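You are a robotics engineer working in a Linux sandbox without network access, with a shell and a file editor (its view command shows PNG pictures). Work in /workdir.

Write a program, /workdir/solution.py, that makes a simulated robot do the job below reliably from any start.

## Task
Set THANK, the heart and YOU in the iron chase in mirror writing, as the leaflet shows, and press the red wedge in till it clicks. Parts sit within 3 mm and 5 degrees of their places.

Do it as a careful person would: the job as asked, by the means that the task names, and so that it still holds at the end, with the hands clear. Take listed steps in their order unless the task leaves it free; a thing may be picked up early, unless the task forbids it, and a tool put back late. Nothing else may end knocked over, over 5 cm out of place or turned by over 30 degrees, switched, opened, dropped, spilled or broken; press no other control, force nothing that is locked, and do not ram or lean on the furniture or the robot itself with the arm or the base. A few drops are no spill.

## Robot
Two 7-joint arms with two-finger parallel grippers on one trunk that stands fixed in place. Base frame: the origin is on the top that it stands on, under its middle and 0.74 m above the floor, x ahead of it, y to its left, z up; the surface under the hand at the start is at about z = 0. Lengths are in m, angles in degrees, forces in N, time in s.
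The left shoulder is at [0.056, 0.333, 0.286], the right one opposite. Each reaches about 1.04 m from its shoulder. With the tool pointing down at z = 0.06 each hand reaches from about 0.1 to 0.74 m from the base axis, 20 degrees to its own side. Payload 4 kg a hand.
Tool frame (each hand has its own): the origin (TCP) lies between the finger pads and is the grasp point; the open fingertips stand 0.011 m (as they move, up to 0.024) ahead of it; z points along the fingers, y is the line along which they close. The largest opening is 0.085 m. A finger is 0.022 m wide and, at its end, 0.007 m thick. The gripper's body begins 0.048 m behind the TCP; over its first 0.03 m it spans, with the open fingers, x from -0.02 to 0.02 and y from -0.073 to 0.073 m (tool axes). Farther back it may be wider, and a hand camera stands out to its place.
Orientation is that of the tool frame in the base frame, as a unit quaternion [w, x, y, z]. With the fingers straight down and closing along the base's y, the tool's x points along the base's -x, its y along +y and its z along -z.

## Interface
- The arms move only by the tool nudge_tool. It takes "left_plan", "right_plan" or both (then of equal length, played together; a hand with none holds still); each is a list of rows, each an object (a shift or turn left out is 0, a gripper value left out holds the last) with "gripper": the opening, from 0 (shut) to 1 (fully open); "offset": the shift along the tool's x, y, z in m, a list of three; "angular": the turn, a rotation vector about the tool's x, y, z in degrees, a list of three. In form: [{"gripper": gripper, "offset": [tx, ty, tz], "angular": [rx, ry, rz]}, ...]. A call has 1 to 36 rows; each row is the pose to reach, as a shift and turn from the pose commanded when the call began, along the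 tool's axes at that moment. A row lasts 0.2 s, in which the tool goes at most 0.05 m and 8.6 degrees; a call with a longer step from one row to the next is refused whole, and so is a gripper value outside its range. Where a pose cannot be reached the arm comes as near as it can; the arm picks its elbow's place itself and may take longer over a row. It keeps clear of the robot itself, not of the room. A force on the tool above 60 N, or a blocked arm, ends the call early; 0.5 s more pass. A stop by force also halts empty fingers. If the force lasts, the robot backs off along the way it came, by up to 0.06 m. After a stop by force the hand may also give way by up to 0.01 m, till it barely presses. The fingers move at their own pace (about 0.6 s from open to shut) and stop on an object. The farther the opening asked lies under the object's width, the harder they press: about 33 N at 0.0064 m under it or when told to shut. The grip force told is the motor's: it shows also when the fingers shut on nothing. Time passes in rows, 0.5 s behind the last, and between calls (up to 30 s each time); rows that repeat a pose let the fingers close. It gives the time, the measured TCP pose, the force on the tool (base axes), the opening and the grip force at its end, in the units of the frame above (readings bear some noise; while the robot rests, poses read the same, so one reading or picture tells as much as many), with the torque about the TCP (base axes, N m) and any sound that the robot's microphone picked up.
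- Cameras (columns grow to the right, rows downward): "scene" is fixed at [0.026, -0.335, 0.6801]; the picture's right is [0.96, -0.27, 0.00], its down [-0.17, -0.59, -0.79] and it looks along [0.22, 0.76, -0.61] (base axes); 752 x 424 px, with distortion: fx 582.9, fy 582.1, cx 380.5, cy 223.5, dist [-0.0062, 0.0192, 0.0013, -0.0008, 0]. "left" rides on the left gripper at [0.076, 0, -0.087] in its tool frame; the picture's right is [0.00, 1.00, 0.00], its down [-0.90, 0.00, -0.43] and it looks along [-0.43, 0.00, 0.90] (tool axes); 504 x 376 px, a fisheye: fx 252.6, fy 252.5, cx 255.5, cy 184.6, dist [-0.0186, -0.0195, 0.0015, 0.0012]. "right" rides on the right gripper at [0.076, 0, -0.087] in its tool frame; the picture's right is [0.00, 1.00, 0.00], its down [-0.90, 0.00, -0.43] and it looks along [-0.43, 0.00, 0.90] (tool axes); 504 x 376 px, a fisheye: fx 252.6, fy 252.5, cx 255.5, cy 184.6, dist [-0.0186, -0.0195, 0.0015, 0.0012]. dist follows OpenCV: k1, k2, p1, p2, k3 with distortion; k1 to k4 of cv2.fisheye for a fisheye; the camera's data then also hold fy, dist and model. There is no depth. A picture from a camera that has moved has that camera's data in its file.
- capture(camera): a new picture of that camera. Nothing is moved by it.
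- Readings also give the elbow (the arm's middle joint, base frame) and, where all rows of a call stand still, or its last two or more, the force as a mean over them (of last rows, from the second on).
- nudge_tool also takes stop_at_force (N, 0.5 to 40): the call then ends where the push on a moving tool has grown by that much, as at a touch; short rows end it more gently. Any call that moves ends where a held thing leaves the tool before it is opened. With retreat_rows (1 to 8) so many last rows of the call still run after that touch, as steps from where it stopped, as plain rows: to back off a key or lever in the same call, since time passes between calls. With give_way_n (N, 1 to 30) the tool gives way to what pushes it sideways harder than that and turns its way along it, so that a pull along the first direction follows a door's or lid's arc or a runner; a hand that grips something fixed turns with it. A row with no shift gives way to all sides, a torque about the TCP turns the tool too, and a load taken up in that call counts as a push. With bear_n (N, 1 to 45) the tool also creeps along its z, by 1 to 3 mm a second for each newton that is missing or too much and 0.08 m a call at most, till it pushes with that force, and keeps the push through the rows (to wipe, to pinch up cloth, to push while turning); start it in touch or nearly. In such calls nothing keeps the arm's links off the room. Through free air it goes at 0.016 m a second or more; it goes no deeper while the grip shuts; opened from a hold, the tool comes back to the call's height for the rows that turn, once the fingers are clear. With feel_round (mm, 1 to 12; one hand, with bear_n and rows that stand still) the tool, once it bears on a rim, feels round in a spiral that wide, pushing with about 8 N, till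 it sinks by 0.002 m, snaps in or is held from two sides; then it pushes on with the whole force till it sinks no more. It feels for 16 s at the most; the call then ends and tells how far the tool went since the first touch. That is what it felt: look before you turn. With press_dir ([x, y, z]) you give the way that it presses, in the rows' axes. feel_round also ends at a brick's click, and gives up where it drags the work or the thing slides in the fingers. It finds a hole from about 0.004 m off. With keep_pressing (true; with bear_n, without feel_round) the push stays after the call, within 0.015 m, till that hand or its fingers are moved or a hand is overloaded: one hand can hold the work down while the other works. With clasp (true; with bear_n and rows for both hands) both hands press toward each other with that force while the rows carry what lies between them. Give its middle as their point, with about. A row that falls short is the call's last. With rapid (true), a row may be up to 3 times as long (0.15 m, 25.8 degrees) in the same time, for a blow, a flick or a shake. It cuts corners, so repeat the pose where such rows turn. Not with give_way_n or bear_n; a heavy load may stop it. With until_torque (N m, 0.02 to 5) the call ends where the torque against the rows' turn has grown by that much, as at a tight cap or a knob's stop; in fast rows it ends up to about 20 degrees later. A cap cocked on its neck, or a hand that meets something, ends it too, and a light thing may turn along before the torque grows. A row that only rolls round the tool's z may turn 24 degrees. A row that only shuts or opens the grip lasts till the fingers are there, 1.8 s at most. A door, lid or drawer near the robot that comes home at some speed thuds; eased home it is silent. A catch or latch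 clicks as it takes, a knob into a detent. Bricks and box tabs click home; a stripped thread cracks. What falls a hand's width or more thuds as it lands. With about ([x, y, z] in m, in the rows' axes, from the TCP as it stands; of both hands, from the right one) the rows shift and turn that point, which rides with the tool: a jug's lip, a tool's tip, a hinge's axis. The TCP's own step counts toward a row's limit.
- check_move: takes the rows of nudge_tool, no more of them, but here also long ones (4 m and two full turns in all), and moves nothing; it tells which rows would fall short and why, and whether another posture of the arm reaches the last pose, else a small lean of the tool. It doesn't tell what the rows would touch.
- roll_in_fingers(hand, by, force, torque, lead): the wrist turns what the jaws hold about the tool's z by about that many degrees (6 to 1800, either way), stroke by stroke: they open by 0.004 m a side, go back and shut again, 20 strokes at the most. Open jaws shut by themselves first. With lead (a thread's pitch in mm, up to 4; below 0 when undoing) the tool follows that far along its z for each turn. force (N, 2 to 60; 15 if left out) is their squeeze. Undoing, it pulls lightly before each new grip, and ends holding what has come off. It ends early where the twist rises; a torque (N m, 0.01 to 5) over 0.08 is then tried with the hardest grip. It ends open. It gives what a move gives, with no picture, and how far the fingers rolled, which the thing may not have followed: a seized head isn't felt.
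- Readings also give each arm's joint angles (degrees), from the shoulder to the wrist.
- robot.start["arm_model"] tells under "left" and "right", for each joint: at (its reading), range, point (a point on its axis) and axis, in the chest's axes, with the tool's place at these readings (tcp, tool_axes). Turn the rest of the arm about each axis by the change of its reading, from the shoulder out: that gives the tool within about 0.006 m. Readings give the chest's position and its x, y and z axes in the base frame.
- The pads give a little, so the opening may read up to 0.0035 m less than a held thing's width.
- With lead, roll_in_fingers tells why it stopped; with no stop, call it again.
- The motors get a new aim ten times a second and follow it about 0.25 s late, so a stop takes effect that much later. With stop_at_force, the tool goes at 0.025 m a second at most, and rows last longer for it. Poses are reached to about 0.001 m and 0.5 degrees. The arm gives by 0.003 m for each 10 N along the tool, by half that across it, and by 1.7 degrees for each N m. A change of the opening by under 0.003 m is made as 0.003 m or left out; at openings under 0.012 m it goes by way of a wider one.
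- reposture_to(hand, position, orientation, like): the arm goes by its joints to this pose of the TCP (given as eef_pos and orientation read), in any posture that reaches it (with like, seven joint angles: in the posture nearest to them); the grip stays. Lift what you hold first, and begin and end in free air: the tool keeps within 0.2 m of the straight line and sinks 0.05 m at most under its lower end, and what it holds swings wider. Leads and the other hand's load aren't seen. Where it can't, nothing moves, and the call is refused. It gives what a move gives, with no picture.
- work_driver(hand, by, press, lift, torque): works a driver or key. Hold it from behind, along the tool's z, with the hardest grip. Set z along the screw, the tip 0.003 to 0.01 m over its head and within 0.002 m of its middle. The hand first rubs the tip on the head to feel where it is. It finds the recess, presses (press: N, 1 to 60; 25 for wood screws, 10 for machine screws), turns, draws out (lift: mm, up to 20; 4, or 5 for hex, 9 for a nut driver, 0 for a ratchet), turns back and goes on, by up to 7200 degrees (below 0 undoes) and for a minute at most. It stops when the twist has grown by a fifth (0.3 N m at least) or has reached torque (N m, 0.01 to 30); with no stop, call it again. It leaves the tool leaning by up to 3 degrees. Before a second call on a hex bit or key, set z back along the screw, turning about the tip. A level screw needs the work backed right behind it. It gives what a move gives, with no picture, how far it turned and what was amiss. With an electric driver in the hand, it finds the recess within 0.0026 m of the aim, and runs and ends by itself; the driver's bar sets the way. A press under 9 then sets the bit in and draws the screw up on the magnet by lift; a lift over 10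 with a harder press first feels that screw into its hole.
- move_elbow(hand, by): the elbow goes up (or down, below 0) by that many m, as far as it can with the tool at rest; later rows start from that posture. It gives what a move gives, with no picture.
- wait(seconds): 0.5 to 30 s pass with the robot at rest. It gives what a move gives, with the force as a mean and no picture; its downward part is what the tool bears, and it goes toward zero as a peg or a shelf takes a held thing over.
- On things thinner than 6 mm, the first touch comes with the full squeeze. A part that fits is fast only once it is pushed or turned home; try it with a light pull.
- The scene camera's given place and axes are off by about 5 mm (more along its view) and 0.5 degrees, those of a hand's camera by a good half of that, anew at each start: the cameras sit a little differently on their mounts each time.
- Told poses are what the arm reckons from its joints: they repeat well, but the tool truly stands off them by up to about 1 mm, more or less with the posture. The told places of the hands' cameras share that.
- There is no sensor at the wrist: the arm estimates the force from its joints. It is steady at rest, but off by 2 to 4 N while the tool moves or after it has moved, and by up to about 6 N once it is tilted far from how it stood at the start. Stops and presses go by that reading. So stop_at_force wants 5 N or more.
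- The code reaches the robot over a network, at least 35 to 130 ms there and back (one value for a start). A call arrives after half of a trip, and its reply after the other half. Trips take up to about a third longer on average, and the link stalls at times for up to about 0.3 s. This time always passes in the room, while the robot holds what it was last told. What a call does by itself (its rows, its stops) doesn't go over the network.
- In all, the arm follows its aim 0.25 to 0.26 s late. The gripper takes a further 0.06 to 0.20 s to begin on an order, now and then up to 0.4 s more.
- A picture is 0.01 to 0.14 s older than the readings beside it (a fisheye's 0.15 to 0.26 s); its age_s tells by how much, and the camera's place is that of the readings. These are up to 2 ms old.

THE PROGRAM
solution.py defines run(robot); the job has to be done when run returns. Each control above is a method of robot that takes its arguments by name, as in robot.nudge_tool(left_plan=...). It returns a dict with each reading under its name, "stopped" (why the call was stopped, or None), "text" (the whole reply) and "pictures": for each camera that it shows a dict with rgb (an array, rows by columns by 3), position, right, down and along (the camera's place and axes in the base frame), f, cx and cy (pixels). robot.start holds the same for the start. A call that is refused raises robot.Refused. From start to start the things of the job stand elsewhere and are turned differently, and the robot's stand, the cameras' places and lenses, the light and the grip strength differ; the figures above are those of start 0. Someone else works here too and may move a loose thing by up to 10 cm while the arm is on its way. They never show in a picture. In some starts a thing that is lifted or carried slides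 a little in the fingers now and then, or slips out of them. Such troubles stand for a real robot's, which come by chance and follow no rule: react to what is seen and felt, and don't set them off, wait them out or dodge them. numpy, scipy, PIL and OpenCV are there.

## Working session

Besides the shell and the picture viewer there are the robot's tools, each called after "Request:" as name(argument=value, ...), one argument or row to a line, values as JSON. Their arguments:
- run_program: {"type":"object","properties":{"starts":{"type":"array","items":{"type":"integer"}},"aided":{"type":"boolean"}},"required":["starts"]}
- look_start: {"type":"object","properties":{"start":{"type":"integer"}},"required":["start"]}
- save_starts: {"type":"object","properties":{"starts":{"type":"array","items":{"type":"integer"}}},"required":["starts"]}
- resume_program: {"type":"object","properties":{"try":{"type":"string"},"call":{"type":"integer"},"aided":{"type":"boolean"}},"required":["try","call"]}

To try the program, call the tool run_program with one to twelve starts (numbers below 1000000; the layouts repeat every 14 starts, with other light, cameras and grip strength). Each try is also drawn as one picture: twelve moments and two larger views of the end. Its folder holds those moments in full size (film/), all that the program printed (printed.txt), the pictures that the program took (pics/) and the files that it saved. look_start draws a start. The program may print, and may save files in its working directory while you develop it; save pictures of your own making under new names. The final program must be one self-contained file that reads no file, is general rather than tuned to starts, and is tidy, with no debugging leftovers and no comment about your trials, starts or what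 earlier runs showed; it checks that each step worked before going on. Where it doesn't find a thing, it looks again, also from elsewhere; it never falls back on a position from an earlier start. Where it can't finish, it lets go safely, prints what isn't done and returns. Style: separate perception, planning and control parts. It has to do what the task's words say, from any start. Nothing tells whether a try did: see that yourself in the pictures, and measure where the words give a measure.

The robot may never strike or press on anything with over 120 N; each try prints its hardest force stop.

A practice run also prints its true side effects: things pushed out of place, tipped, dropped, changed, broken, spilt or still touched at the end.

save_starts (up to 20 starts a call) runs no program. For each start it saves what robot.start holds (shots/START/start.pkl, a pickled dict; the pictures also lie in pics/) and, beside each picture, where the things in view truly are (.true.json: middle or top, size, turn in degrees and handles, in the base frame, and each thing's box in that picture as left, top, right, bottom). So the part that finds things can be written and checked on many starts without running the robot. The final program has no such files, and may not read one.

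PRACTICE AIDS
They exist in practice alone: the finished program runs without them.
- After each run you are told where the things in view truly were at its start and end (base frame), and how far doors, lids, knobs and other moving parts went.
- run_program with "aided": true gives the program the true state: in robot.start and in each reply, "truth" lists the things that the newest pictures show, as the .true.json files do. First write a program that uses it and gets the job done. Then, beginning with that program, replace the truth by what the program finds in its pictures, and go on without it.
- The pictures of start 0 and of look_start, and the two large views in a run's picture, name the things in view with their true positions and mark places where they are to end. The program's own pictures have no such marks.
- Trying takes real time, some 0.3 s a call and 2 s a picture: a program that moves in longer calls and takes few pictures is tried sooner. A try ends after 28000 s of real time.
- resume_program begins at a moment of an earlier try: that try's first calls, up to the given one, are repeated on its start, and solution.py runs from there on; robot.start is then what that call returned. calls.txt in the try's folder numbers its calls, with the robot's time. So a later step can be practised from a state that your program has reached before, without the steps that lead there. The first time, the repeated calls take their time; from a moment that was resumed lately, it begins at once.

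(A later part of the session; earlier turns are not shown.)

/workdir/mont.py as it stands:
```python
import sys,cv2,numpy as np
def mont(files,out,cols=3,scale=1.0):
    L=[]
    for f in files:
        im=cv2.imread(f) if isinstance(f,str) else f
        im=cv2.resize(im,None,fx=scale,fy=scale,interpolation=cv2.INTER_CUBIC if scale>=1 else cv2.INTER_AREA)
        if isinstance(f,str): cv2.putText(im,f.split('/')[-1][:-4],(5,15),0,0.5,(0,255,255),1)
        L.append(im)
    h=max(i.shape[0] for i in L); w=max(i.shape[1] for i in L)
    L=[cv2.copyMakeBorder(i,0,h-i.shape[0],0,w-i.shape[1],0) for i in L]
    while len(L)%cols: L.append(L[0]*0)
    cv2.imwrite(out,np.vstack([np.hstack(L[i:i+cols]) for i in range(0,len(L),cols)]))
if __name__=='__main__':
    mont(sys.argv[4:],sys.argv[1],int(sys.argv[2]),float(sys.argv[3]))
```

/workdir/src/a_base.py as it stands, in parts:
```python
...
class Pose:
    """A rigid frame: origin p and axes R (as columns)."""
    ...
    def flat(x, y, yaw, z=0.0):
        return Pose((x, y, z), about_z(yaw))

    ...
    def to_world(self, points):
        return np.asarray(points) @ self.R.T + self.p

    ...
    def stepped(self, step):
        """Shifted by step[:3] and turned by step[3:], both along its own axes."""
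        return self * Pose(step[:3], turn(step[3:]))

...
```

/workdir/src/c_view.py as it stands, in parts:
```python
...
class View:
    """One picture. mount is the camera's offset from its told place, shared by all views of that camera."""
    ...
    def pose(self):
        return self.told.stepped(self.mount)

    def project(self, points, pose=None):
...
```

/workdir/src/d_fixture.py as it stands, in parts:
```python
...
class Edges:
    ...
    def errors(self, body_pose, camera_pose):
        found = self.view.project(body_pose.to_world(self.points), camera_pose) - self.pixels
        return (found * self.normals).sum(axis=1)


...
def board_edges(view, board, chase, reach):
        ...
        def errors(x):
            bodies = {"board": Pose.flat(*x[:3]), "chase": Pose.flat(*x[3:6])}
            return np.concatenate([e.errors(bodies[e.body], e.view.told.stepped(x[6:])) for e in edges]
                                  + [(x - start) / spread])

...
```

```bash
cd /workdir; cat runs/00[678]_*/printed.txt | cut -c1-200; cat > t.py <<'E'
import pickle,time,glob
for f in ('a_base','b_model','c_view','d_fixture'): exec(open(f'src/{f}.py').read())
np.set_printoptions(suppress=True,precision=2,linewidth=150)
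b=Pose.flat(0.276,0.3,-np.pi/2); c=Pose.flat(0.256,0.3,-np.pi/2)
for run in sorted(glob.glob('runs/00[678]_*/shots.pkl')):
  print(run)
  for i,p in enumerate(pickle.load(open(run,'rb'))):
    m=np.zeros(6); v=View(p['cam'],p,m); v.blocked[205:]=1
    for reach in (10,5,3,2):
        E=board_edges(v,b,c,reach)
        f=lambda x:np.concatenate([e.errors(b,v.told.stepped(x)) for e in E]+[x/np.r_[[.01]*3,[.02]*3]])
        m[:]=least_squares(f,m.copy(),loss='cauchy',f_scale=reach/5,x_scale=MM).x
    tip=np.array([0,0.016,0.13])
    print(i,p['tag'].ljust(12),'told',v.told.p*1e3,'cam',m[:3]*1e3,m[3:]/DEG,'tip off',(v.pose.to_world(tip)-v.told.to_world(tip))*1e3)
E
python3 t.py
```

```text
T0 1798472154.897671
vert yaw-90 0.45 (0.182, "row 8: the arm would meet the robot's body; short ")
tilt25 yaw-135 0.45 (0.13, "row 21: the arm would meet the robot's body; short")
tiltx40,y20 yaw-90 0.45 (0.142, "row 18: the arm would meet the robot's body; short")
vert yaw-90 0.0 (0.174, "row 10: the arm would meet the robot's body; short")
tilt25 yaw-135 0.0 (0.122, "row 23: the arm would meet the robot's body; short")
tiltx40,y20 yaw-90 0.0 (0.126, "row 22: the arm would meet the robot's body; short")
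T1 1798472183.7406807
T0 1798472154.041174
vert yaw-90 0.45 (0.182, "row 8: the arm would meet the robot's body; short ")
tilt25 yaw-135 0.45 (0.13, "row 21: the arm would meet the robot's body; short")
tiltx40,y20 yaw-90 0.45 (0.142, "row 18: the arm would meet the robot's body; short")
vert yaw-90 0.0 (0.174, "row 10: the arm would meet the robot's body; short")
tilt25 yaw-135 0.0 (0.122, "row 23: the arm would meet the robot's body; short")
tiltx40,y20 yaw-90 0.0 (0.126, "row 22: the arm would meet the robot's body; short")
T1 1798472182.4651723
T0 1798472154.1091626
vert yaw-90 0.45 (0.182, "row 8: the arm would meet the robot's body; short ")
tilt25 yaw-135 0.45 (0.13, "row 21: the arm would meet the robot's body; short")
tiltx40,y20 yaw-90 0.45 (0.142, "row 18: the arm would meet the robot's body; short")
vert yaw-90 0.0 (0.174, "row 10: the arm would meet the robot's body; short")
tilt25 yaw-135 0.0 (0.122, "row 23: the arm would meet the robot's body; short")
tiltx40,y20 yaw-90 0.0 (0.126, "row 22: the arm would meet the robot's body; short")
T1 1798472184.290586
runs/006_start0/shots.pkl
0 0.02,0 now   told [256.9 287.  157.4] cam [-0.42  2.03 -2.81] [0.19 0.66 0.36] tip off [ 0.99 -0.25  3.18]
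1 later        told [257.3 287.  157.5] cam [-0.75  2.01 -2.89] [0.28 0.27 0.13] tip off [-0.17 -0.04  3.14]
2 -0.02,0 now  told [256.2 287.  157.1] cam [ 0.59  2.43 -2.85] [0.25 0.2  0.23] tip off [ 0.97 -0.48  3.31]
3 later        told [255.9 286.9 157.1] cam [-0.9   1.65 -3.01] [0.31 0.26 0.08] tip off [-0.34  0.42  3.05]
4 0,30 now     told [256.7 285.9 156.3] cam [-1.25  1.77 -3.88] [ 0.49  0.38 -0.03] tip off [-0.36  1.03  3.66]
5 later        told [256.7 285.9 156.3] cam [-0.78  1.78 -3.08] [0.27 0.25 0.12] tip off [-0.25  0.24  3.21]
6 0,-30 now    told [256.4 286.  155.9] cam [-0.48  1.41 -4.64] [0.36 0.23 0.14] tip off [0.   1.43 4.35]
7 later        told [256.3 286.1 156.2] cam [-0.75  1.77 -2.97] [0.34 0.27 0.11] tip off [-0.17  0.35  3.02]
runs/006_start10/shots.pkl
0 0.02,0 now   told [255.2 286.7 156.4] cam [ 5.64 -1.98  0.15] [ 0.27 -0.68 -0.05] tip off [ 4.09  2.28 -1.32]
1 later        told [255.4 286.7 156.2] cam [ 3.18 -1.76 -2.72] [0.25 0.25 0.21] tip off [3.66 3.27 1.38]
2 -0.02,0 now  told [254.9 287.5 157.1] cam [ 4.63 -1.45 -2.55] [0.23 0.25 0.33] tip off [5.12 2.84 1.42]
3 later        told [254.8 287.4 157.1] cam [ 3.39 -1.92 -2.62] [0.25 0.22 0.21] tip off [3.82 3.35 1.24]
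4 0,30 now     told [256.  286.5 156.8] cam [ 2.56 -1.74 -2.53] [0.25 0.2  0.08] tip off [3.01 3.13 1.22]
5 later        told [255.9 286.6 156.6] cam [ 3.42 -1.76 -2.82] [0.26 0.2  0.23] tip off [3.81 3.28 1.47]
6 0,-30 now    told [255.9 287.2 156. ] cam [ 2.72 -2.26 -3.78] [0.25 0.2  0.25] tip off [3.07 4.17 2.12]
7 later        told [256.1 287.2 156.2] cam [ 3.39 -1.75 -2.91] [0.23 0.23 0.28] tip off [3.83 3.29 1.58]
runs/006_start5/shots.pkl
0 0.02,0 now   told [255.7 284.7 155.5] cam [  1.26  -0.1  -10.26] [0.32 0.33 0.31] tip off [1.93 5.06 8.87]
1 later        told [255.8 284.7 155.2] cam [  0.98  -0.15 -10.52] [0.31 0.25 0.24] tip off [1.49 5.2  9.09]
2 -0.02,0 now  told [256.3 285.8 154.9] cam [  0.47  -0.25 -10.59] [0.25 0.21 0.18] tip off [0.97 5.26 9.14]
3 later        told [256.  285.8 155. ] cam [  1.08  -0.17 -10.43] [0.26 0.27 0.23] tip off [1.69 5.14 9.01]
4 0,30 now     told [255.9 285.8 154. ] cam [  0.7   -0.02 -10.67] [0.33 0.28 0.13] tip off [1.31 5.26 9.22]
5 later        told [255.5 286.  154. ] cam [  1.1    0.19 -10.55] [0.35 0.23 0.17] tip off [1.56 5.04 9.18]
6 0,-30 now    told [255.9 285.6 154.6] cam [  1.11  -0.18 -10.43] [0.25 0.32 0.19] tip off [1.8  5.13 9.03]
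7 later        told [256.  285.5 154.3] cam [  1.09   0.02 -10.55] [0.32 0.23 0.24] tip off [1.56 5.15 9.13]
```

```bash
cd /workdir; cat > t.py <<'E'
import pickle,time,glob
from mont import mont
for f in ('a_base','b_model','c_view','d_fixture'): exec(open(f'src/{f}.py').read())
b=Pose.flat(0.276,0.3,-np.pi/2); c=Pose.flat(0.256,0.3,-np.pi/2)
S=pickle.load(open('runs/004_start0/shots.pkl','rb'))
T=dict(t=(0.258,-0.004,74,19,0),a=(0.2,0.304,112,23,14),n=(0.178,0.461,-108,22,36),k=(0.391,0.551,169,21,25),heart=(0.338,0.459,90,26,34),y=(0.272,0.605,177,22,27),o=(0.17,0.596,-140,20,31),u=(0.23,0.119,14,20,3),s=(0.326,0.115,-87,18,6),e=(0.261,0.555,-2,17,30))
L=[]
for n,(x,y,yaw,w,i) in T.items():
    p=S[i]; m=np.r_[0.0,0.0015,-0.003 if p['cam']=='right' else 0.001,0,0,0]; v=View(p['cam'],p,m); v.blocked[215:]=1
    for reach in (5,3,2):
        E=board_edges(v,b,c,reach)
        f=lambda x:np.concatenate([e.errors(b,v.told.stepped(x)) for e in E]+[x/np.r_[[.01]*3,[.02]*3]])
        m[:]=least_squares(f,m.copy(),loss='cauchy',f_scale=reach/5,x_scale=MM).x
    gx,gy=np.meshgrid(np.arange(-15,15,1/15),np.arange(16,-16,-1/15))
    P=Pose.flat(x,y,yaw*DEG,0.032).to_world(np.stack([gx,gy,gx*0],-1)*MM)
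    im=cv2.remap(v.rgb,v.project(P).astype(np.float32),None,cv2.INTER_CUBIC)[...,::-1]; im=(255*(im/255.)**0.7).astype('uint8')
    for t in range(-14,15,2):
        col=(255,0,0) if t%10==0 else (255,200,100)
        for u in range(-14,15,2): cv2.circle(im,((t+15)*15,(16-u)*15),2 if (t%10==0 or u%10==0) else 1,(255,0,0) if (t%10==0 or u%10==0) else (255,255,0),-1)
    L.append(im)
mont(L,'v/m.png',4)
E
python3 t.py; fc-list 2>/dev/null | head; find / -name "*.ttf" 2>/dev/null | head
```

```text
(no output)
```

View /workdir/v/m.png

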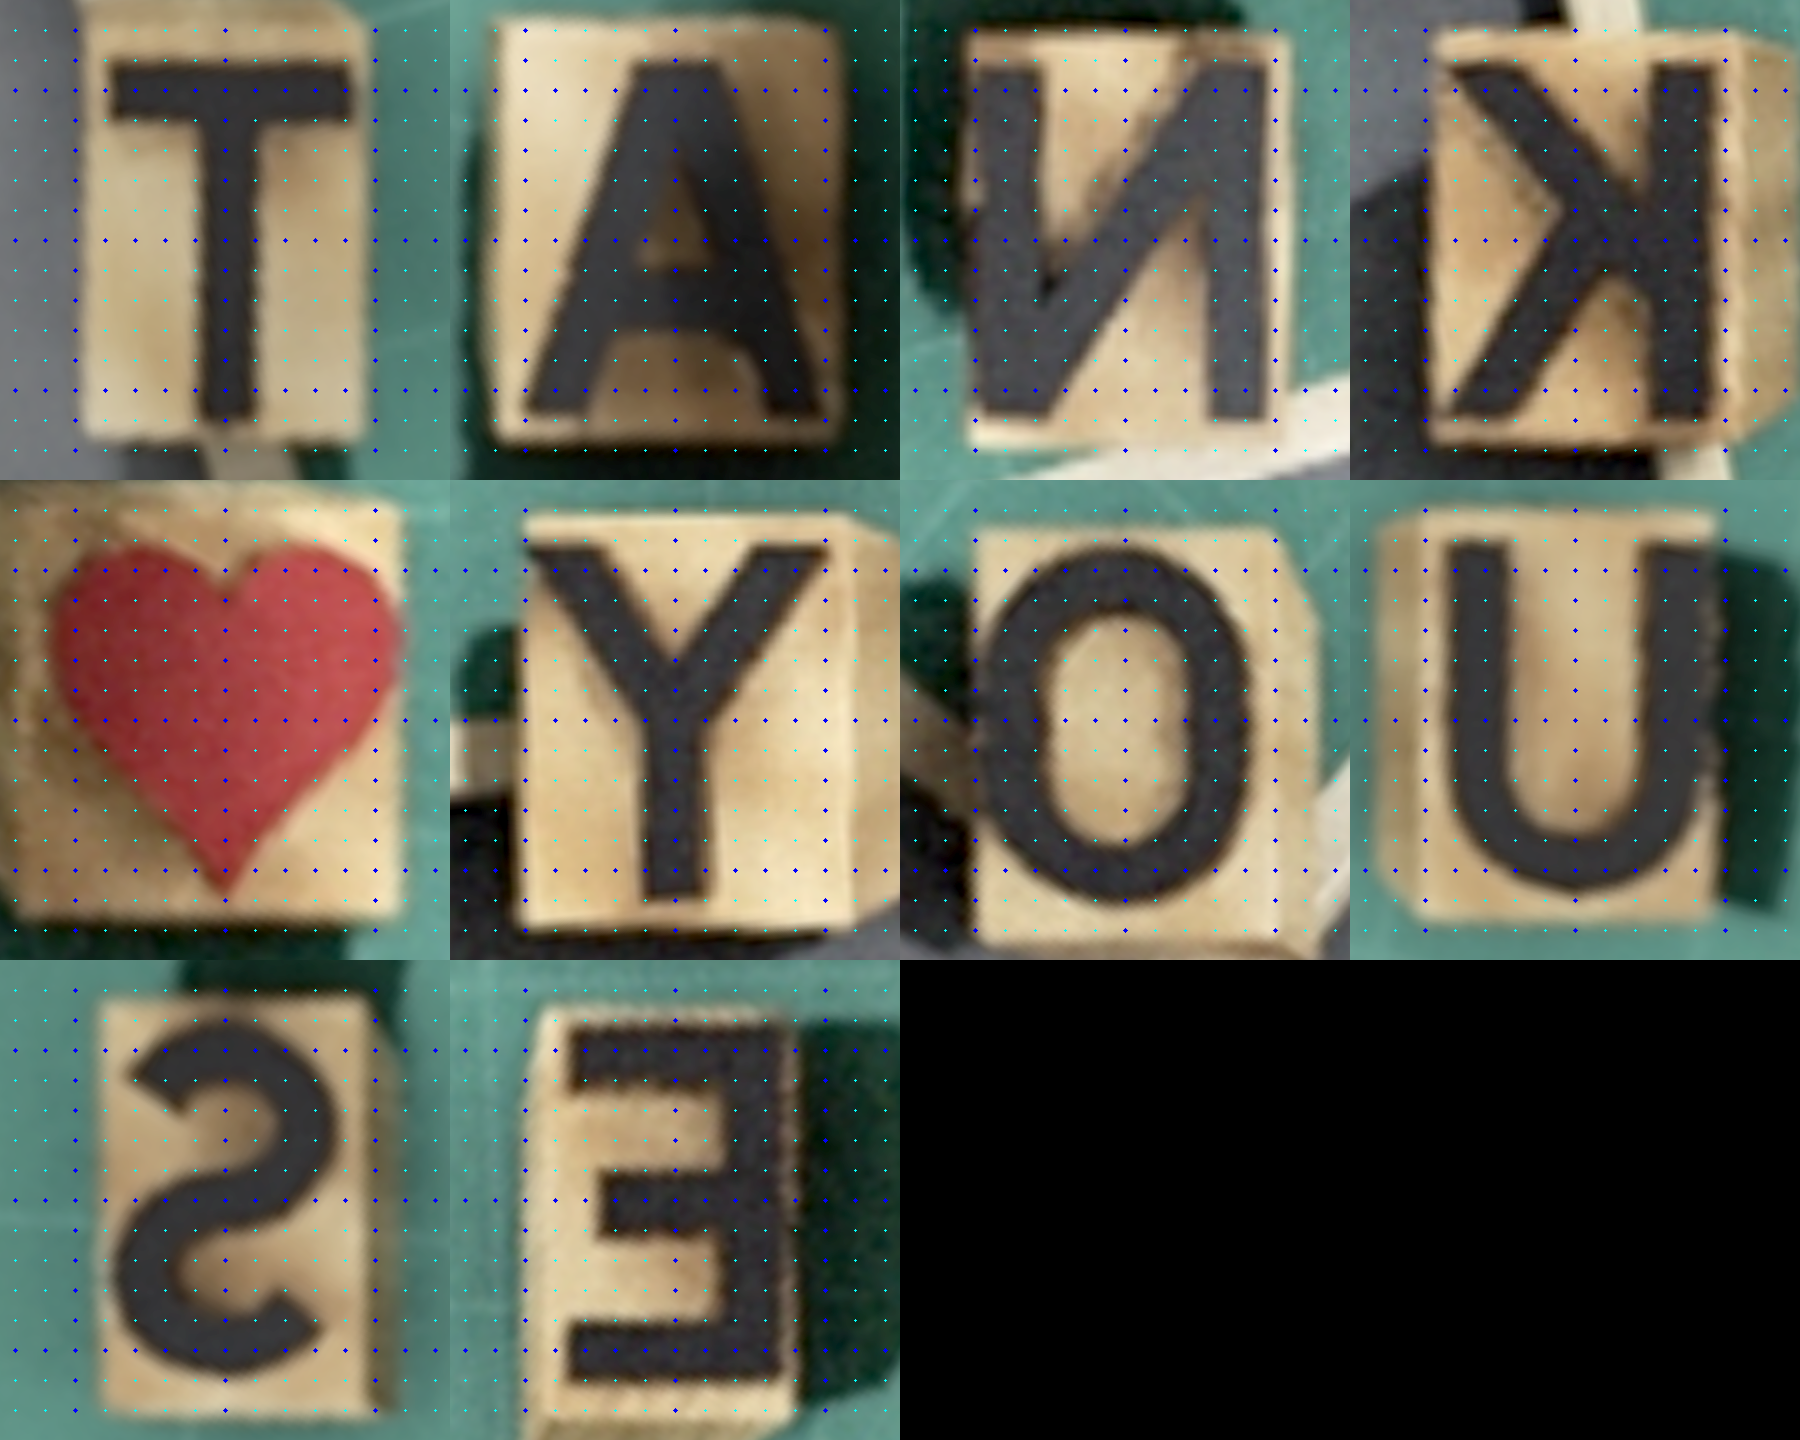

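```bash
cd /workdir && ls && ls src runs && cat src/a_base.py src/b_model.py src/c_view.py
```

```text
__pycache__
calib0.py
dev.py
mont.py
pics
runs
shots
solution.py
src
start0
t.py
v
x0.npy
runs:
002_start1
003_start0
004_start0
005_start0
006_start0
006_start10
006_start5

src:
a_base.py
b_model.py
c_view.py
d_fixture.py
"""Sets THANK, the heart and YOU in the iron chase in mirror writing and locks the line with the wedge.

Lengths are in metres, angles in radians unless a name says degrees, poses are in the robot's base frame.
A piece's own frame has x along the line of type, y towards the head of its letter and z out of its face.
"""
import itertools
import math
from dataclasses import dataclass, field

import cv2
import numpy as np
from scipy.ndimage import maximum_filter
from scipy.optimize import least_squares
from scipy.spatial.transform import Rotation

MM = 0.001
DEG = math.pi / 180
UP = np.array([0.0, 0.0, 1.0])

# ======================================================================================================
# Geometry
# ======================================================================================================


def turn(vector):
    """Rotation matrix of a rotation vector."""
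    return cv2.Rodrigues(np.asarray(vector, float))[0]


def turn_vector(matrix):
    return Rotation.from_matrix(matrix).as_rotvec()


def about_z(angle):
    return turn(UP * angle)


def unit(vector):
    return vector / (np.linalg.norm(vector, axis=-1, keepdims=True) + 1e-12)


def wrap(angle):
    return (angle + math.pi) % (2 * math.pi) - math.pi


def angle_between(a, b):
    return math.acos(np.clip(unit(a) @ unit(b), -1, 1))


class Pose:
    """A rigid frame: origin p and axes R (as columns)."""

    def __init__(self, p=(0, 0, 0), R=np.eye(3)):
        self.p, self.R = np.array(p, float), np.array(R, float)

    @staticmethod
    def flat(x, y, yaw, z=0.0):
        return Pose((x, y, z), about_z(yaw))

    def __mul__(self, other):
        return Pose(self.p + self.R @ other.p, self.R @ other.R)

    def inverse(self):
        return Pose(-self.R.T @ self.p, self.R.T)

    def to_world(self, points):
        return np.asarray(points) @ self.R.T + self.p

    def to_local(self, points):
        return (np.asarray(points) - self.p) @ self.R

    def shifted(self, shift):
        return Pose(self.p + shift, self.R)

    def stepped(self, step):
        """Shifted by step[:3] and turned by step[3:], both along its own axes."""
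        return self * Pose(step[:3], turn(step[3:]))

    @property
    def yaw(self):
        return math.atan2(self.R[1, 0], self.R[0, 0])

    def angle_to(self, other):
        return math.acos(np.clip((np.trace(self.R.T @ other.R) - 1) / 2, -1, 1))


CORNERS = np.array(list(itertools.product((-1.0, 1.0), repeat=3)))


class Box:
    def __init__(self, pose, half):
        self.pose, self.half = pose, np.array(half, float)

    def corners(self):
        return self.pose.to_world(CORNERS * self.half)

    def distance(self, points):
        """Signed distance of points from the surface, below 0 inside."""
        q = np.abs(self.pose.to_local(points)) - self.half
        return np.linalg.norm(np.maximum(q, 0), axis=-1) + np.minimum(q.max(axis=-1), 0)

    def hit(self, origin, rays):
        """How far along each ray the box is met; infinite for a miss."""
        o, d = self.pose.to_local(origin), rays @ self.pose.R + 1e-12
        a, b = (-self.half - o) / d, (self.half - o) / d
        near, far = np.minimum(a, b).max(axis=-1), np.maximum(a, b).min(axis=-1)
        return np.where((near < far) & (near > 0), near, np.inf)


# ======================================================================================================
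# What the things look like
# ======================================================================================================

BOARD_HALF = np.array([310, 120]) * MM
MAT_HALF = np.array([304, 114]) * MM
MAT_GRID = 25.4 * MM
BOARD_TOP = 9 * MM

CHASE_HALF = np.array([119.5, 26.5]) * MM
CHANNEL_HALF = np.array([107.5, 14.5]) * MM
CHASE_FLOOR = BOARD_TOP + 5 * MM
CHASE_RIM = BOARD_TOP + 16 * MM


# ======================================================================================================
# Perception: pictures
# ======================================================================================================

MAT_CHROMA = np.array([-0.55, 0.18])  # log(red / green) and log(green / blue) of the mat in white light


def ramp(x, low, high):
    return np.clip((x - low) / (high - low), 0, 1)


class View:
    """One picture. mount is the camera's offset from its told place, shared by all views of that camera."""

    def __init__(self, camera, picture, mount):
        self.camera, self.mount, self.rgb = camera, mount, picture["rgb"]
        u, _, vt = np.linalg.svd(np.stack([picture[k] for k in ("right", "down", "along")], axis=1))
        self.told = Pose(picture["position"], u @ vt)
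        self.focal = np.array([picture["f"], picture.get("fy", picture["f"])])
        self.centre = np.array([picture["cx"], picture["cy"]])
        self.dist = np.r_[picture.get("dist", []), np.zeros(5)]
        self.fisheye = picture.get("model") == "fisheye"
        self.blocked = np.zeros(self.rgb.shape[:2], np.uint8)

    @property
    def pose(self):
        return self.told.stepped(self.mount)

    def project(self, points, pose=None):
        q, k = (pose or self.pose).to_local(points), self.dist
        if self.fisheye:
            r = np.hypot(q[..., 0], q[..., 1]) + 1e-12
            a = np.minimum(np.arctan2(r, q[..., 2]), 1.5)
            s = a * a
            xy = q[..., :2] * (a * (1 + s * (k[0] + s * (k[1] + s * (k[2] + s * k[3])))) / r)[..., None]
        else:
            xy = np.clip(q[..., :2] / np.maximum(q[..., 2:], 1e-3), -1.2, 1.2)
            x, y = xy[..., 0], xy[..., 1]
            s = x * x + y * y
            skew = np.stack([2 * k[2] * x * y + k[3] * (s + 2 * x * x), 2 * k[3] * x * y + k[2] * (s + 2 * y * y)], -1)
            xy = xy * (1 + s * (k[0] + s * (k[1] + s * k[4])))[..., None] + skew
        return xy * self.focal + self.centre

    @staticmethod
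    def sample(image, pixels, outside=0):
        pixels = pixels.astype(np.float32)
        if pixels.ndim == 2:
            return View.sample(image, pixels[None], outside)[0]
        return cv2.remap(image, pixels, None, cv2.INTER_LINEAR, borderValue=outside)

    def shows(self, pixels):
        """Whether these pixels lie in the picture and aren't hidden by the camera's own hand."""
        inside = np.linalg.norm((pixels - self.centre) / self.focal, axis=-1) < 1.0
        return inside & (self.sample(self.blocked * np.float32(1), pixels, outside=1) == 0)

    def brightness(self):
        return cv2.cvtColor(self.rgb.astype(np.float32), cv2.COLOR_RGB2GRAY)

    def chroma(self):
        """log(red / green) and log(green / blue), with the camera's colour cast taken out."""
        level = np.log(cv2.GaussianBlur(self.rgb.astype(np.float32), (0, 0), 0.6) + 4)
        chroma = level[..., :2] - level[..., 1:]
        mat = (chroma[..., 0] < -0.33) & (chroma[..., 1] > 0) & (self.rgb[..., 1] > 60)
        if mat.sum() > 500:
            chroma -= np.clip(np.median(chroma[mat], axis=0) - MAT_CHROMA, -0.15, 0.15).astype(np.float32)
        return chroma

    def greenness(self):
        chroma = self.chroma()
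        return ramp(-chroma[..., 0], 0.15, 0.3) * ramp(chroma[..., 1], -0.08, 0.02)
```

```bash
cd /workdir && cat src/d_fixture.py dev.py mont.py solution.py
```

```text
# ======================================================================================================
# Perception: board, chase and the cameras' mounts
# ======================================================================================================


def line_samples(across_x, across_y, half, z, step):
    """Points with in-plane normals on lines of constant x and of constant y that span +-half."""
    points, normals = [], []
    for axis, places in enumerate((across_x, across_y)):
        reach = half[1 - axis] - 3 * MM
        for place in places:
            for t in np.linspace(-reach, reach, max(4, int(2 * reach / step))):
                points.append((place, t, z) if axis == 0 else (t, place, z))
                normals.append(np.eye(3)[axis] * (-1 if place < 0 else 1))
    return np.array(points), np.array(normals)


def rectangle_samples(half, z, step):
    return line_samples((-half[0], half[0]), (-half[1], half[1]), half, z, step)


MAT_EDGE = rectangle_samples(MAT_HALF, BOARD_TOP, 8 * MM)
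MAT_LINES = line_samples(np.arange(-11, 12) * MAT_GRID, np.arange(-4, 5) * MAT_GRID, MAT_HALF, BOARD_TOP, 11 * MM)
CHASE_OUTER = rectangle_samples(CHASE_HALF, CHASE_RIM, 4 * MM)
CHASE_INNER = rectangle_samples(CHANNEL_HALF, CHASE_RIM, 4 * MM)


@dataclass
class Edges:
    """Model points of the board or the chase, and where in a view their edges were found."""
    view: View
    body: str
    points: np.ndarray
    pixels: np.ndarray
    normals: np.ndarray

    def errors(self, body_pose, camera_pose):
        found = self.view.project(body_pose.to_world(self.points), camera_pose) - self.pixels
        return (found * self.normals).sum(axis=1)


def find_edges(view, body, pose, samples, kind, reach, image, wanted=None):
    """Searches across each sample for a bright line ("ridge"), a step up along its normal ("rise") or any "step"."""
    points, normals = samples
    world, outward = pose.to_world(points), normals @ pose.R.T
    pixels = view.project(world)
    keep = view.shows(pixels) & (np.linalg.norm(world - view.pose.p, axis=1) < 0.42)
    if wanted is not None:
        keep &= wanted(world, outward)
    if not keep.any():
        return Edges(view, body, points[keep], pixels[keep], pixels[keep])
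    points, world, outward, pixels = points[keep], world[keep], outward[keep], pixels[keep]
    along = unit(view.project(world + MM * np.cross(UP, outward)) - pixels)
    across = along[:, ::-1] * (-1, 1)
    across *= np.sign(((view.project(world + MM * outward) - pixels) * across).sum(axis=1))[:, None]
    offsets = np.arange(-reach - 2, reach + 2.1, 0.5)
    line = pixels[:, None] + offsets[:, None] * across[:, None]
    profile = sum(view.sample(image, line + k * along[:, None]) for k in range(-3, 4)) / 7
    if kind == "ridge":
        sides = np.stack([profile[:, :-8], profile[:, 8:]])
        response, least = profile[:, 4:-4] - sides.mean(axis=0), 1.5 + 0.6 * np.ptp(sides, axis=0)
    else:
        response = profile[:, 6:-2] - profile[:, 2:-6]
        response, least = np.abs(response) if kind == "step" else response, np.full(response.shape, 7)
    rows, best = np.arange(len(points)), response.argmax(axis=1)
    peak = np.clip(best, 1, response.shape[1] - 2)
    before, top, after = (response[rows, peak + k] for k in (-1, 0, 1))
    good = (peak == best) & (top > least[rows, peak])
    shift = offsets[4:-4][peak] + 0.25 * (before - after) / (before - 2 * top + after - 1e-6)
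    return Edges(view, body, points[good], (pixels + shift[:, None] * across)[good], across[good])


def board_edges(view, board, chase, reach):
    brightness, green = view.brightness(), view.greenness()

    def on_mat(world, outward, offsets):
        return np.all([view.sample(green, view.project(world + k * MM * outward)) > 0.6 for k in offsets], axis=0)

    found = [find_edges(view, "board", board, MAT_EDGE, "rise", reach, brightness,
                        lambda world, outward: on_mat(world, outward, (-4 - reach,)))]
    if reach < 6:
        found.append(find_edges(view, "board", board, MAT_LINES, "ridge", reach, brightness,
                                lambda world, outward: on_mat(world, outward, (-3, 3))))
    return found


def chase_edges(view, chase, reach):
    brightness, eye = view.brightness(), view.pose.p

    def clear_of_foot(world, outward):
        """An outer edge is left out where the foot of its wall shows right beside it."""
        gap = np.linalg.norm(view.project(world - UP * (CHASE_RIM - BOARD_TOP)) - view.project(world), axis=1)
        facing = ((eye - world) * outward).sum(axis=1)
        return (facing < 0) | (gap * facing / np.linalg.norm((eye - world)[:, :2], axis=1) > 2 * reach)

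    return [find_edges(view, "chase", chase, CHASE_OUTER, "step", reach, brightness, clear_of_foot),
            find_edges(view, "chase", chase, CHASE_INNER, "rise", reach, brightness)]


def calibrate(views, board, chase, mount):
    """Fits the board, the chase and one camera's mount (in place) to that camera's views."""
    start = np.r_[board.p[:2], board.yaw, chase.p[:2], chase.yaw, np.zeros(6)]
    spread = np.r_[[0.02, 0.02, 0.1] * 2, [3 * MM] * 3, [0.3 * DEG] * 3]
    x = np.r_[start[:6], mount]
    for reach in (12, 7, 4, 2.5, 2):
        edges = [e for view in views for e in board_edges(view, board, chase, reach) + chase_edges(view, chase, reach)]

        def errors(x):
            bodies = {"board": Pose.flat(*x[:3]), "chase": Pose.flat(*x[3:6])}
            return np.concatenate([e.errors(bodies[e.body], e.view.told.stepped(x[6:])) for e in edges]
                                  + [(x - start) / spread])

        x = least_squares(errors, x, loss="cauchy", f_scale=reach / 5, x_scale=MM, max_nfev=12).x
        board, chase, mount[:] = Pose.flat(*x[:3]), Pose.flat(*x[3:6]), x[6:]
    final = np.abs(errors(x))
    return board, chase, int((final < 1).sum()), float(np.median(final))
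import os, pickle, math
import numpy as np
from scipy.spatial.transform import Rotation as Rot
DOWN=np.diag([-1.,1,-1])
def E(seq,a): return Rot.from_euler(seq,a,degrees=True).as_matrix()
def pose(r, hand):
    q = r[hand+'_orientation']
    return np.array(r[hand+'_eef_pos']), Rot.from_quat([q[1],q[2],q[3],q[0]]).as_matrix()
def rows_to(p0,R0,p1,R1,g=None,step=0.04,ang=7.5):
    d = R0.T@(np.array(p1)-p0); rv = Rot.from_matrix(R0.T@R1).as_rotvec(degrees=True)
    n = max(1,math.ceil(np.linalg.norm(d)/step), math.ceil(np.linalg.norm(rv)/ang))
    rows=[{'offset':(d*(i+1)/n).tolist(),'angular':(rv*(i+1)/n).tolist()} for i in range(n)]
    if g is not None:
        for r in rows: r['gripper']=g
    return rows
class Dev:
    def __init__(s,robot):
        s.robot=robot; s.r=robot.start; s.shots=[]
    def go(s,hand,p,R=None,g=None,step=0.04,quiet=True,**kw):
        p0,R0=pose(s.r,hand)
        if R is None: R=R0
        rows=rows_to(p0,R0,p,R,g,step)
        s.r=s.robot.nudge_tool(**{hand+'_plan':rows},**kw)
        p1,R1=pose(s.r,hand)
        e=np.linalg.norm(p1-p)
        if not quiet or e>0.004 or s.r['stopped']:
            print(hand,'to',np.round(p,4),'at',p1,'F',s.r[hand+'_ft_force'],'w',s.r[hand+'_gripper_width'],s.r[hand+'_grasp_force'],'q',s.r[hand+'_joint angles'],'stopped',s.r['stopped'],s.extra())
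        return s.r
    def extra(s):
        return {k:v for k,v in s.r.items() if not (k.startswith('left_') or k.startswith('right_') or k.startswith('chest') or 'joints allow' in k or k in('text','truth','pictures','stopped','clock'))}
    def check(s,hand,*poses,g=None):
        p0,R0=pose(s.r,hand)
        rows=[{'offset':(R0.T@(np.array(p)-p0)).tolist(),'angular':Rot.from_matrix(R0.T@R).as_rotvec(degrees=True).tolist()} for p,R in poses]
        if g is not None:
            for r in rows: r['gripper']=g
        c=s.robot.check_move(**{hand+'_plan':rows})
        return c
    def cap(s,cam,tag=''):
        r=s.robot.capture(camera=cam); p=dict(r['pictures'][cam]); p['cam']=cam; p['tag']=tag
        p['read']={k:v for k,v in s.r.items() if k not in('pictures','text','truth','arm_model')}; p['truth']=r.get('truth')
        s.shots.append(p); return p
    def save(s,name='shots.pkl'): pickle.dump(s.shots,open(name,'wb'))
    def truth(s,name):
        for t in s.robot.start['truth']:
            if name in t['name']: return t
import sys,cv2,numpy as np
def mont(files,out,cols=3,scale=1.0):
    L=[]
    for f in files:
        im=cv2.imread(f) if isinstance(f,str) else f
        im=cv2.resize(im,None,fx=scale,fy=scale,interpolation=cv2.INTER_CUBIC if scale>=1 else cv2.INTER_AREA)
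        if isinstance(f,str): cv2.putText(im,f.split('/')[-1][:-4],(5,15),0,0.5,(0,255,255),1)
        L.append(im)
    h=max(i.shape[0] for i in L); w=max(i.shape[1] for i in L)
    L=[cv2.copyMakeBorder(i,0,h-i.shape[0],0,w-i.shape[1],0) for i in L]
    while len(L)%cols: L.append(L[0]*0)
    cv2.imwrite(out,np.vstack([np.hstack(L[i:i+cols]) for i in range(0,len(L),cols)]))
if __name__=='__main__':
    mont(sys.argv[4:],sys.argv[1],int(sys.argv[2]),float(sys.argv[3]))
import sys,time; sys.path.insert(0,'/workdir')
from dev import *
def run(robot):
    d=Dev(robot); t0=time.time(); print('T0',t0)
    R=E('z',-90)@DOWN; p=np.array([0.256,0.21,0.07])
    d.go('right',[0.3,0.1,0.15],R); d.go('right',p,R,g=0.45)
    for dx,dyaw in ((0.02,0),(-0.02,0),(0,30),(0,-30)):
        d.go('right',p+[dx,0,0],E('z',dyaw)@R); d.go('right',p,R); d.cap('right',f'{dx},{dyaw} now')
        d.r=robot.wait(seconds=0.6); d.cap('right','later')
    def probe(hand,tip_to,Rr,direction):
        ps=[(np.array(tip_to)+np.array(direction)*k*0.004-Rr[:,2]*0.02,Rr) for k in range(20,-6,-1)]
        t=d.check(hand,*ps)['text']
        if 'row 1,' in t or 'fall' not in t: return t[:150]
        k=int(t.split('row ')[1].split(',')[0].split(' ')[0]); return round(tip_to[0]+(21-k)*0.004,3), t.split('(')[1][:50]
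    for g in (0.45,0.0):
        d.go('right',p,R,g=g);d.go('right',p,R,g=g)
        for name,Rr in (('vert yaw-90',R),('tilt25 yaw-135',E('y',25)@E('z',-135)@DOWN),('tiltx40,y20 yaw-90',E('y',20)@E('x',40)@R)):
            print(name,g,probe('right',[0.13,0.33,0.01],Rr,[1,0,0]))
    d.save(); print('T1',time.time())
```

View /workdir/start0/pics/000_scene.png

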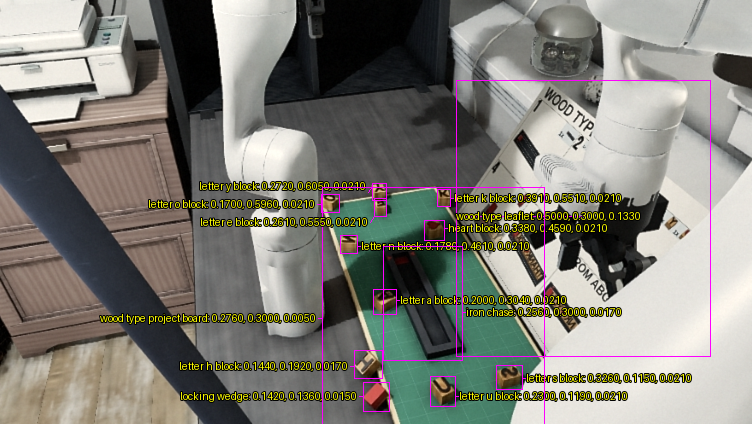

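```bash
cd /workdir && ls shots/0 shots/0/pics runs/004_start0 runs/004_start0/pics | head -80; cat shots/7/pics/*scene*.true.json | head -c 3500
```

```text
runs/004_start0:
calls.txt
film
film.png
pics
printed.txt
shots.pkl
solution.py

runs/004_start0/pics:
000_left.json
000_left.png
000_right.json
000_right.png
000_scene.json
000_scene.png
003_right.json
003_right.png
005_right.json
005_right.png
008_right.json
008_right.png
010_right.json
010_right.png
013_right.json
013_right.png
015_right.json
015_right.png
017_right.json
017_right.png
020_right.json
020_right.png
022_right.json
022_right.png
024_right.json
024_right.png
026_right.json
026_right.png
029_right.json
029_right.png
031_right.json
031_right.png
033_right.json
033_right.png
036_right.json
036_right.png
038_right.json
038_right.png
040_right.json
040_right.png
042_right.json
042_right.png
045_right.json
045_right.png
047_right.json
047_right.png
051_right.json
051_right.png
057_right.json
057_right.png
063_right.json
063_right.png
069_right.json
069_right.png
075_right.json
075_right.png
094_left.json
094_left.png
097_left.json
097_left.png
099_left.json
099_left.png
101_left.json
101_left.png
104_left.json
104_left.png
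106_left.json
106_left.png
108_left.json
108_left.png
{"time_s": 0.0, "things": [{"name": "letter t block", "centre": [0.242, -0.056, 0.021], "size": [0.019, 0.028, 0.023], "yaw": 24.0, "tilt": 0, "foot_top_z": [0.009, 0.032], "box": [459, 362, 478, 382]}, {"name": "letter h block", "centre": [0.141, 0.173, 0.016], "size": [0.022, 0.028, 0.023], "yaw": 105.0, "tilt": 25, "foot_top_z": [0.0, 0.033], "box": [361, 288, 379, 306]}, {"name": "letter a block", "centre": [0.129, 0.058, 0.014], "size": [0.023, 0.028, 0.023], "yaw": -81.0, "tilt": 90, "foot_top_z": [0.0, 0.028], "box": [380, 335, 397, 355]}, {"name": "letter n block", "centre": [0.211, 0.535, 0.011], "size": [0.022, 0.028, 0.023], "yaw": 120.0, "tilt": 90, "foot_top_z": [0.0, 0.022], "box": [328, 167, 342, 183]}, {"name": "letter k block", "centre": [0.143, 0.232, 0.012], "size": [0.021, 0.028, 0.023], "yaw": -11.0, "tilt": 0, "foot_top_z": [0.0, 0.023], "box": [353, 267, 365, 284]}, {"name": "heart block", "centre": [0.334, 0.248, 0.021], "size": [0.026, 0.028, 0.023], "yaw": -132.0, "tilt": 0, "foot_top_z": [0.009, 0.032], "box": [424, 229, 439, 246]}, {"name": "letter y block", "centre": [0.134, 0.298, 0.011], "size": [0.022, 0.028, 0.023], "yaw": -118.0, "tilt": 90, "foot_top_z": [0.0, 0.023], "box": [339, 246, 349, 262]}, {"name": "letter o block", "centre": [0.201, 0.389, 0.021], "size": [0.02, 0.028, 0.023], "yaw": 136.0, "tilt": 0, "foot_top_z": [0.009, 0.032], "box": [348, 206, 360, 222]}, {"name": "letter u block", "centre": [0.241, 0.022, 0.021], "size": [0.02, 0.028, 0.023], "yaw": -71.0, "tilt": 0, "foot_top_z": [0.009, 0.032], "box": [439, 327, 456, 347]}, {"name": "locking wedge", "centre": [0.131, 0.097, 0.009], "size": [0.018, 0.028, 0.02], "yaw": 11.0, "tilt": 90, "foot_top_z": [0.0, 0.018], "box":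 [373, 321, 389, 340]}, {"name": "pebble", "centre": [0.722, 0.681, 0.199], "size": [0.029, 0.029, 0.016], "yaw": -150.0, "tilt": 0, "foot_top_z": [0.191, 0.207], "box": [478, 30, 488, 40]}, {"name": "letter s block", "centre": [0.326, 0.015, 0.021], "size": [0.018, 0.028, 0.023], "yaw": -87.0, "tilt": 0, "foot_top_z": [0.009, 0.032], "box": [476, 314, 494, 331]}, {"name": "pebble", "centre": [0.722, 0.68, 0.182], "size": [0.028, 0.028, 0.017], "yaw": 140.0, "tilt": 0, "foot_top_z": [0.174, 0.191], "box": [476, 37, 486, 45]}, {"name": "pebble", "centre": [0.722, 0.68, 0.166], "size": [0.029, 0.029, 0.015], "yaw": 70.0, "tilt": 0, "foot_top_z": [0.159, 0.174], "box": [475, 43, 485, 50]}, {"name": "wood type leaflet", "centre": [0.5, 0.2, 0.133], "size": [0.42, 0.193, 0.265], "yaw": -90.0, "tilt": 0, "foot_top_z": [0.0, 0.265], "box": [423, 84, 597, 321]}, {"name": "letter e block", "centre": [0.261, 0.455, 0.021], "size": [0.017, 0.028, 0.023], "yaw": -2.0, "tilt": 0, "foot_top_z": [0.009, 0.032], "box": [361, 180, 371, 194]}]}
```

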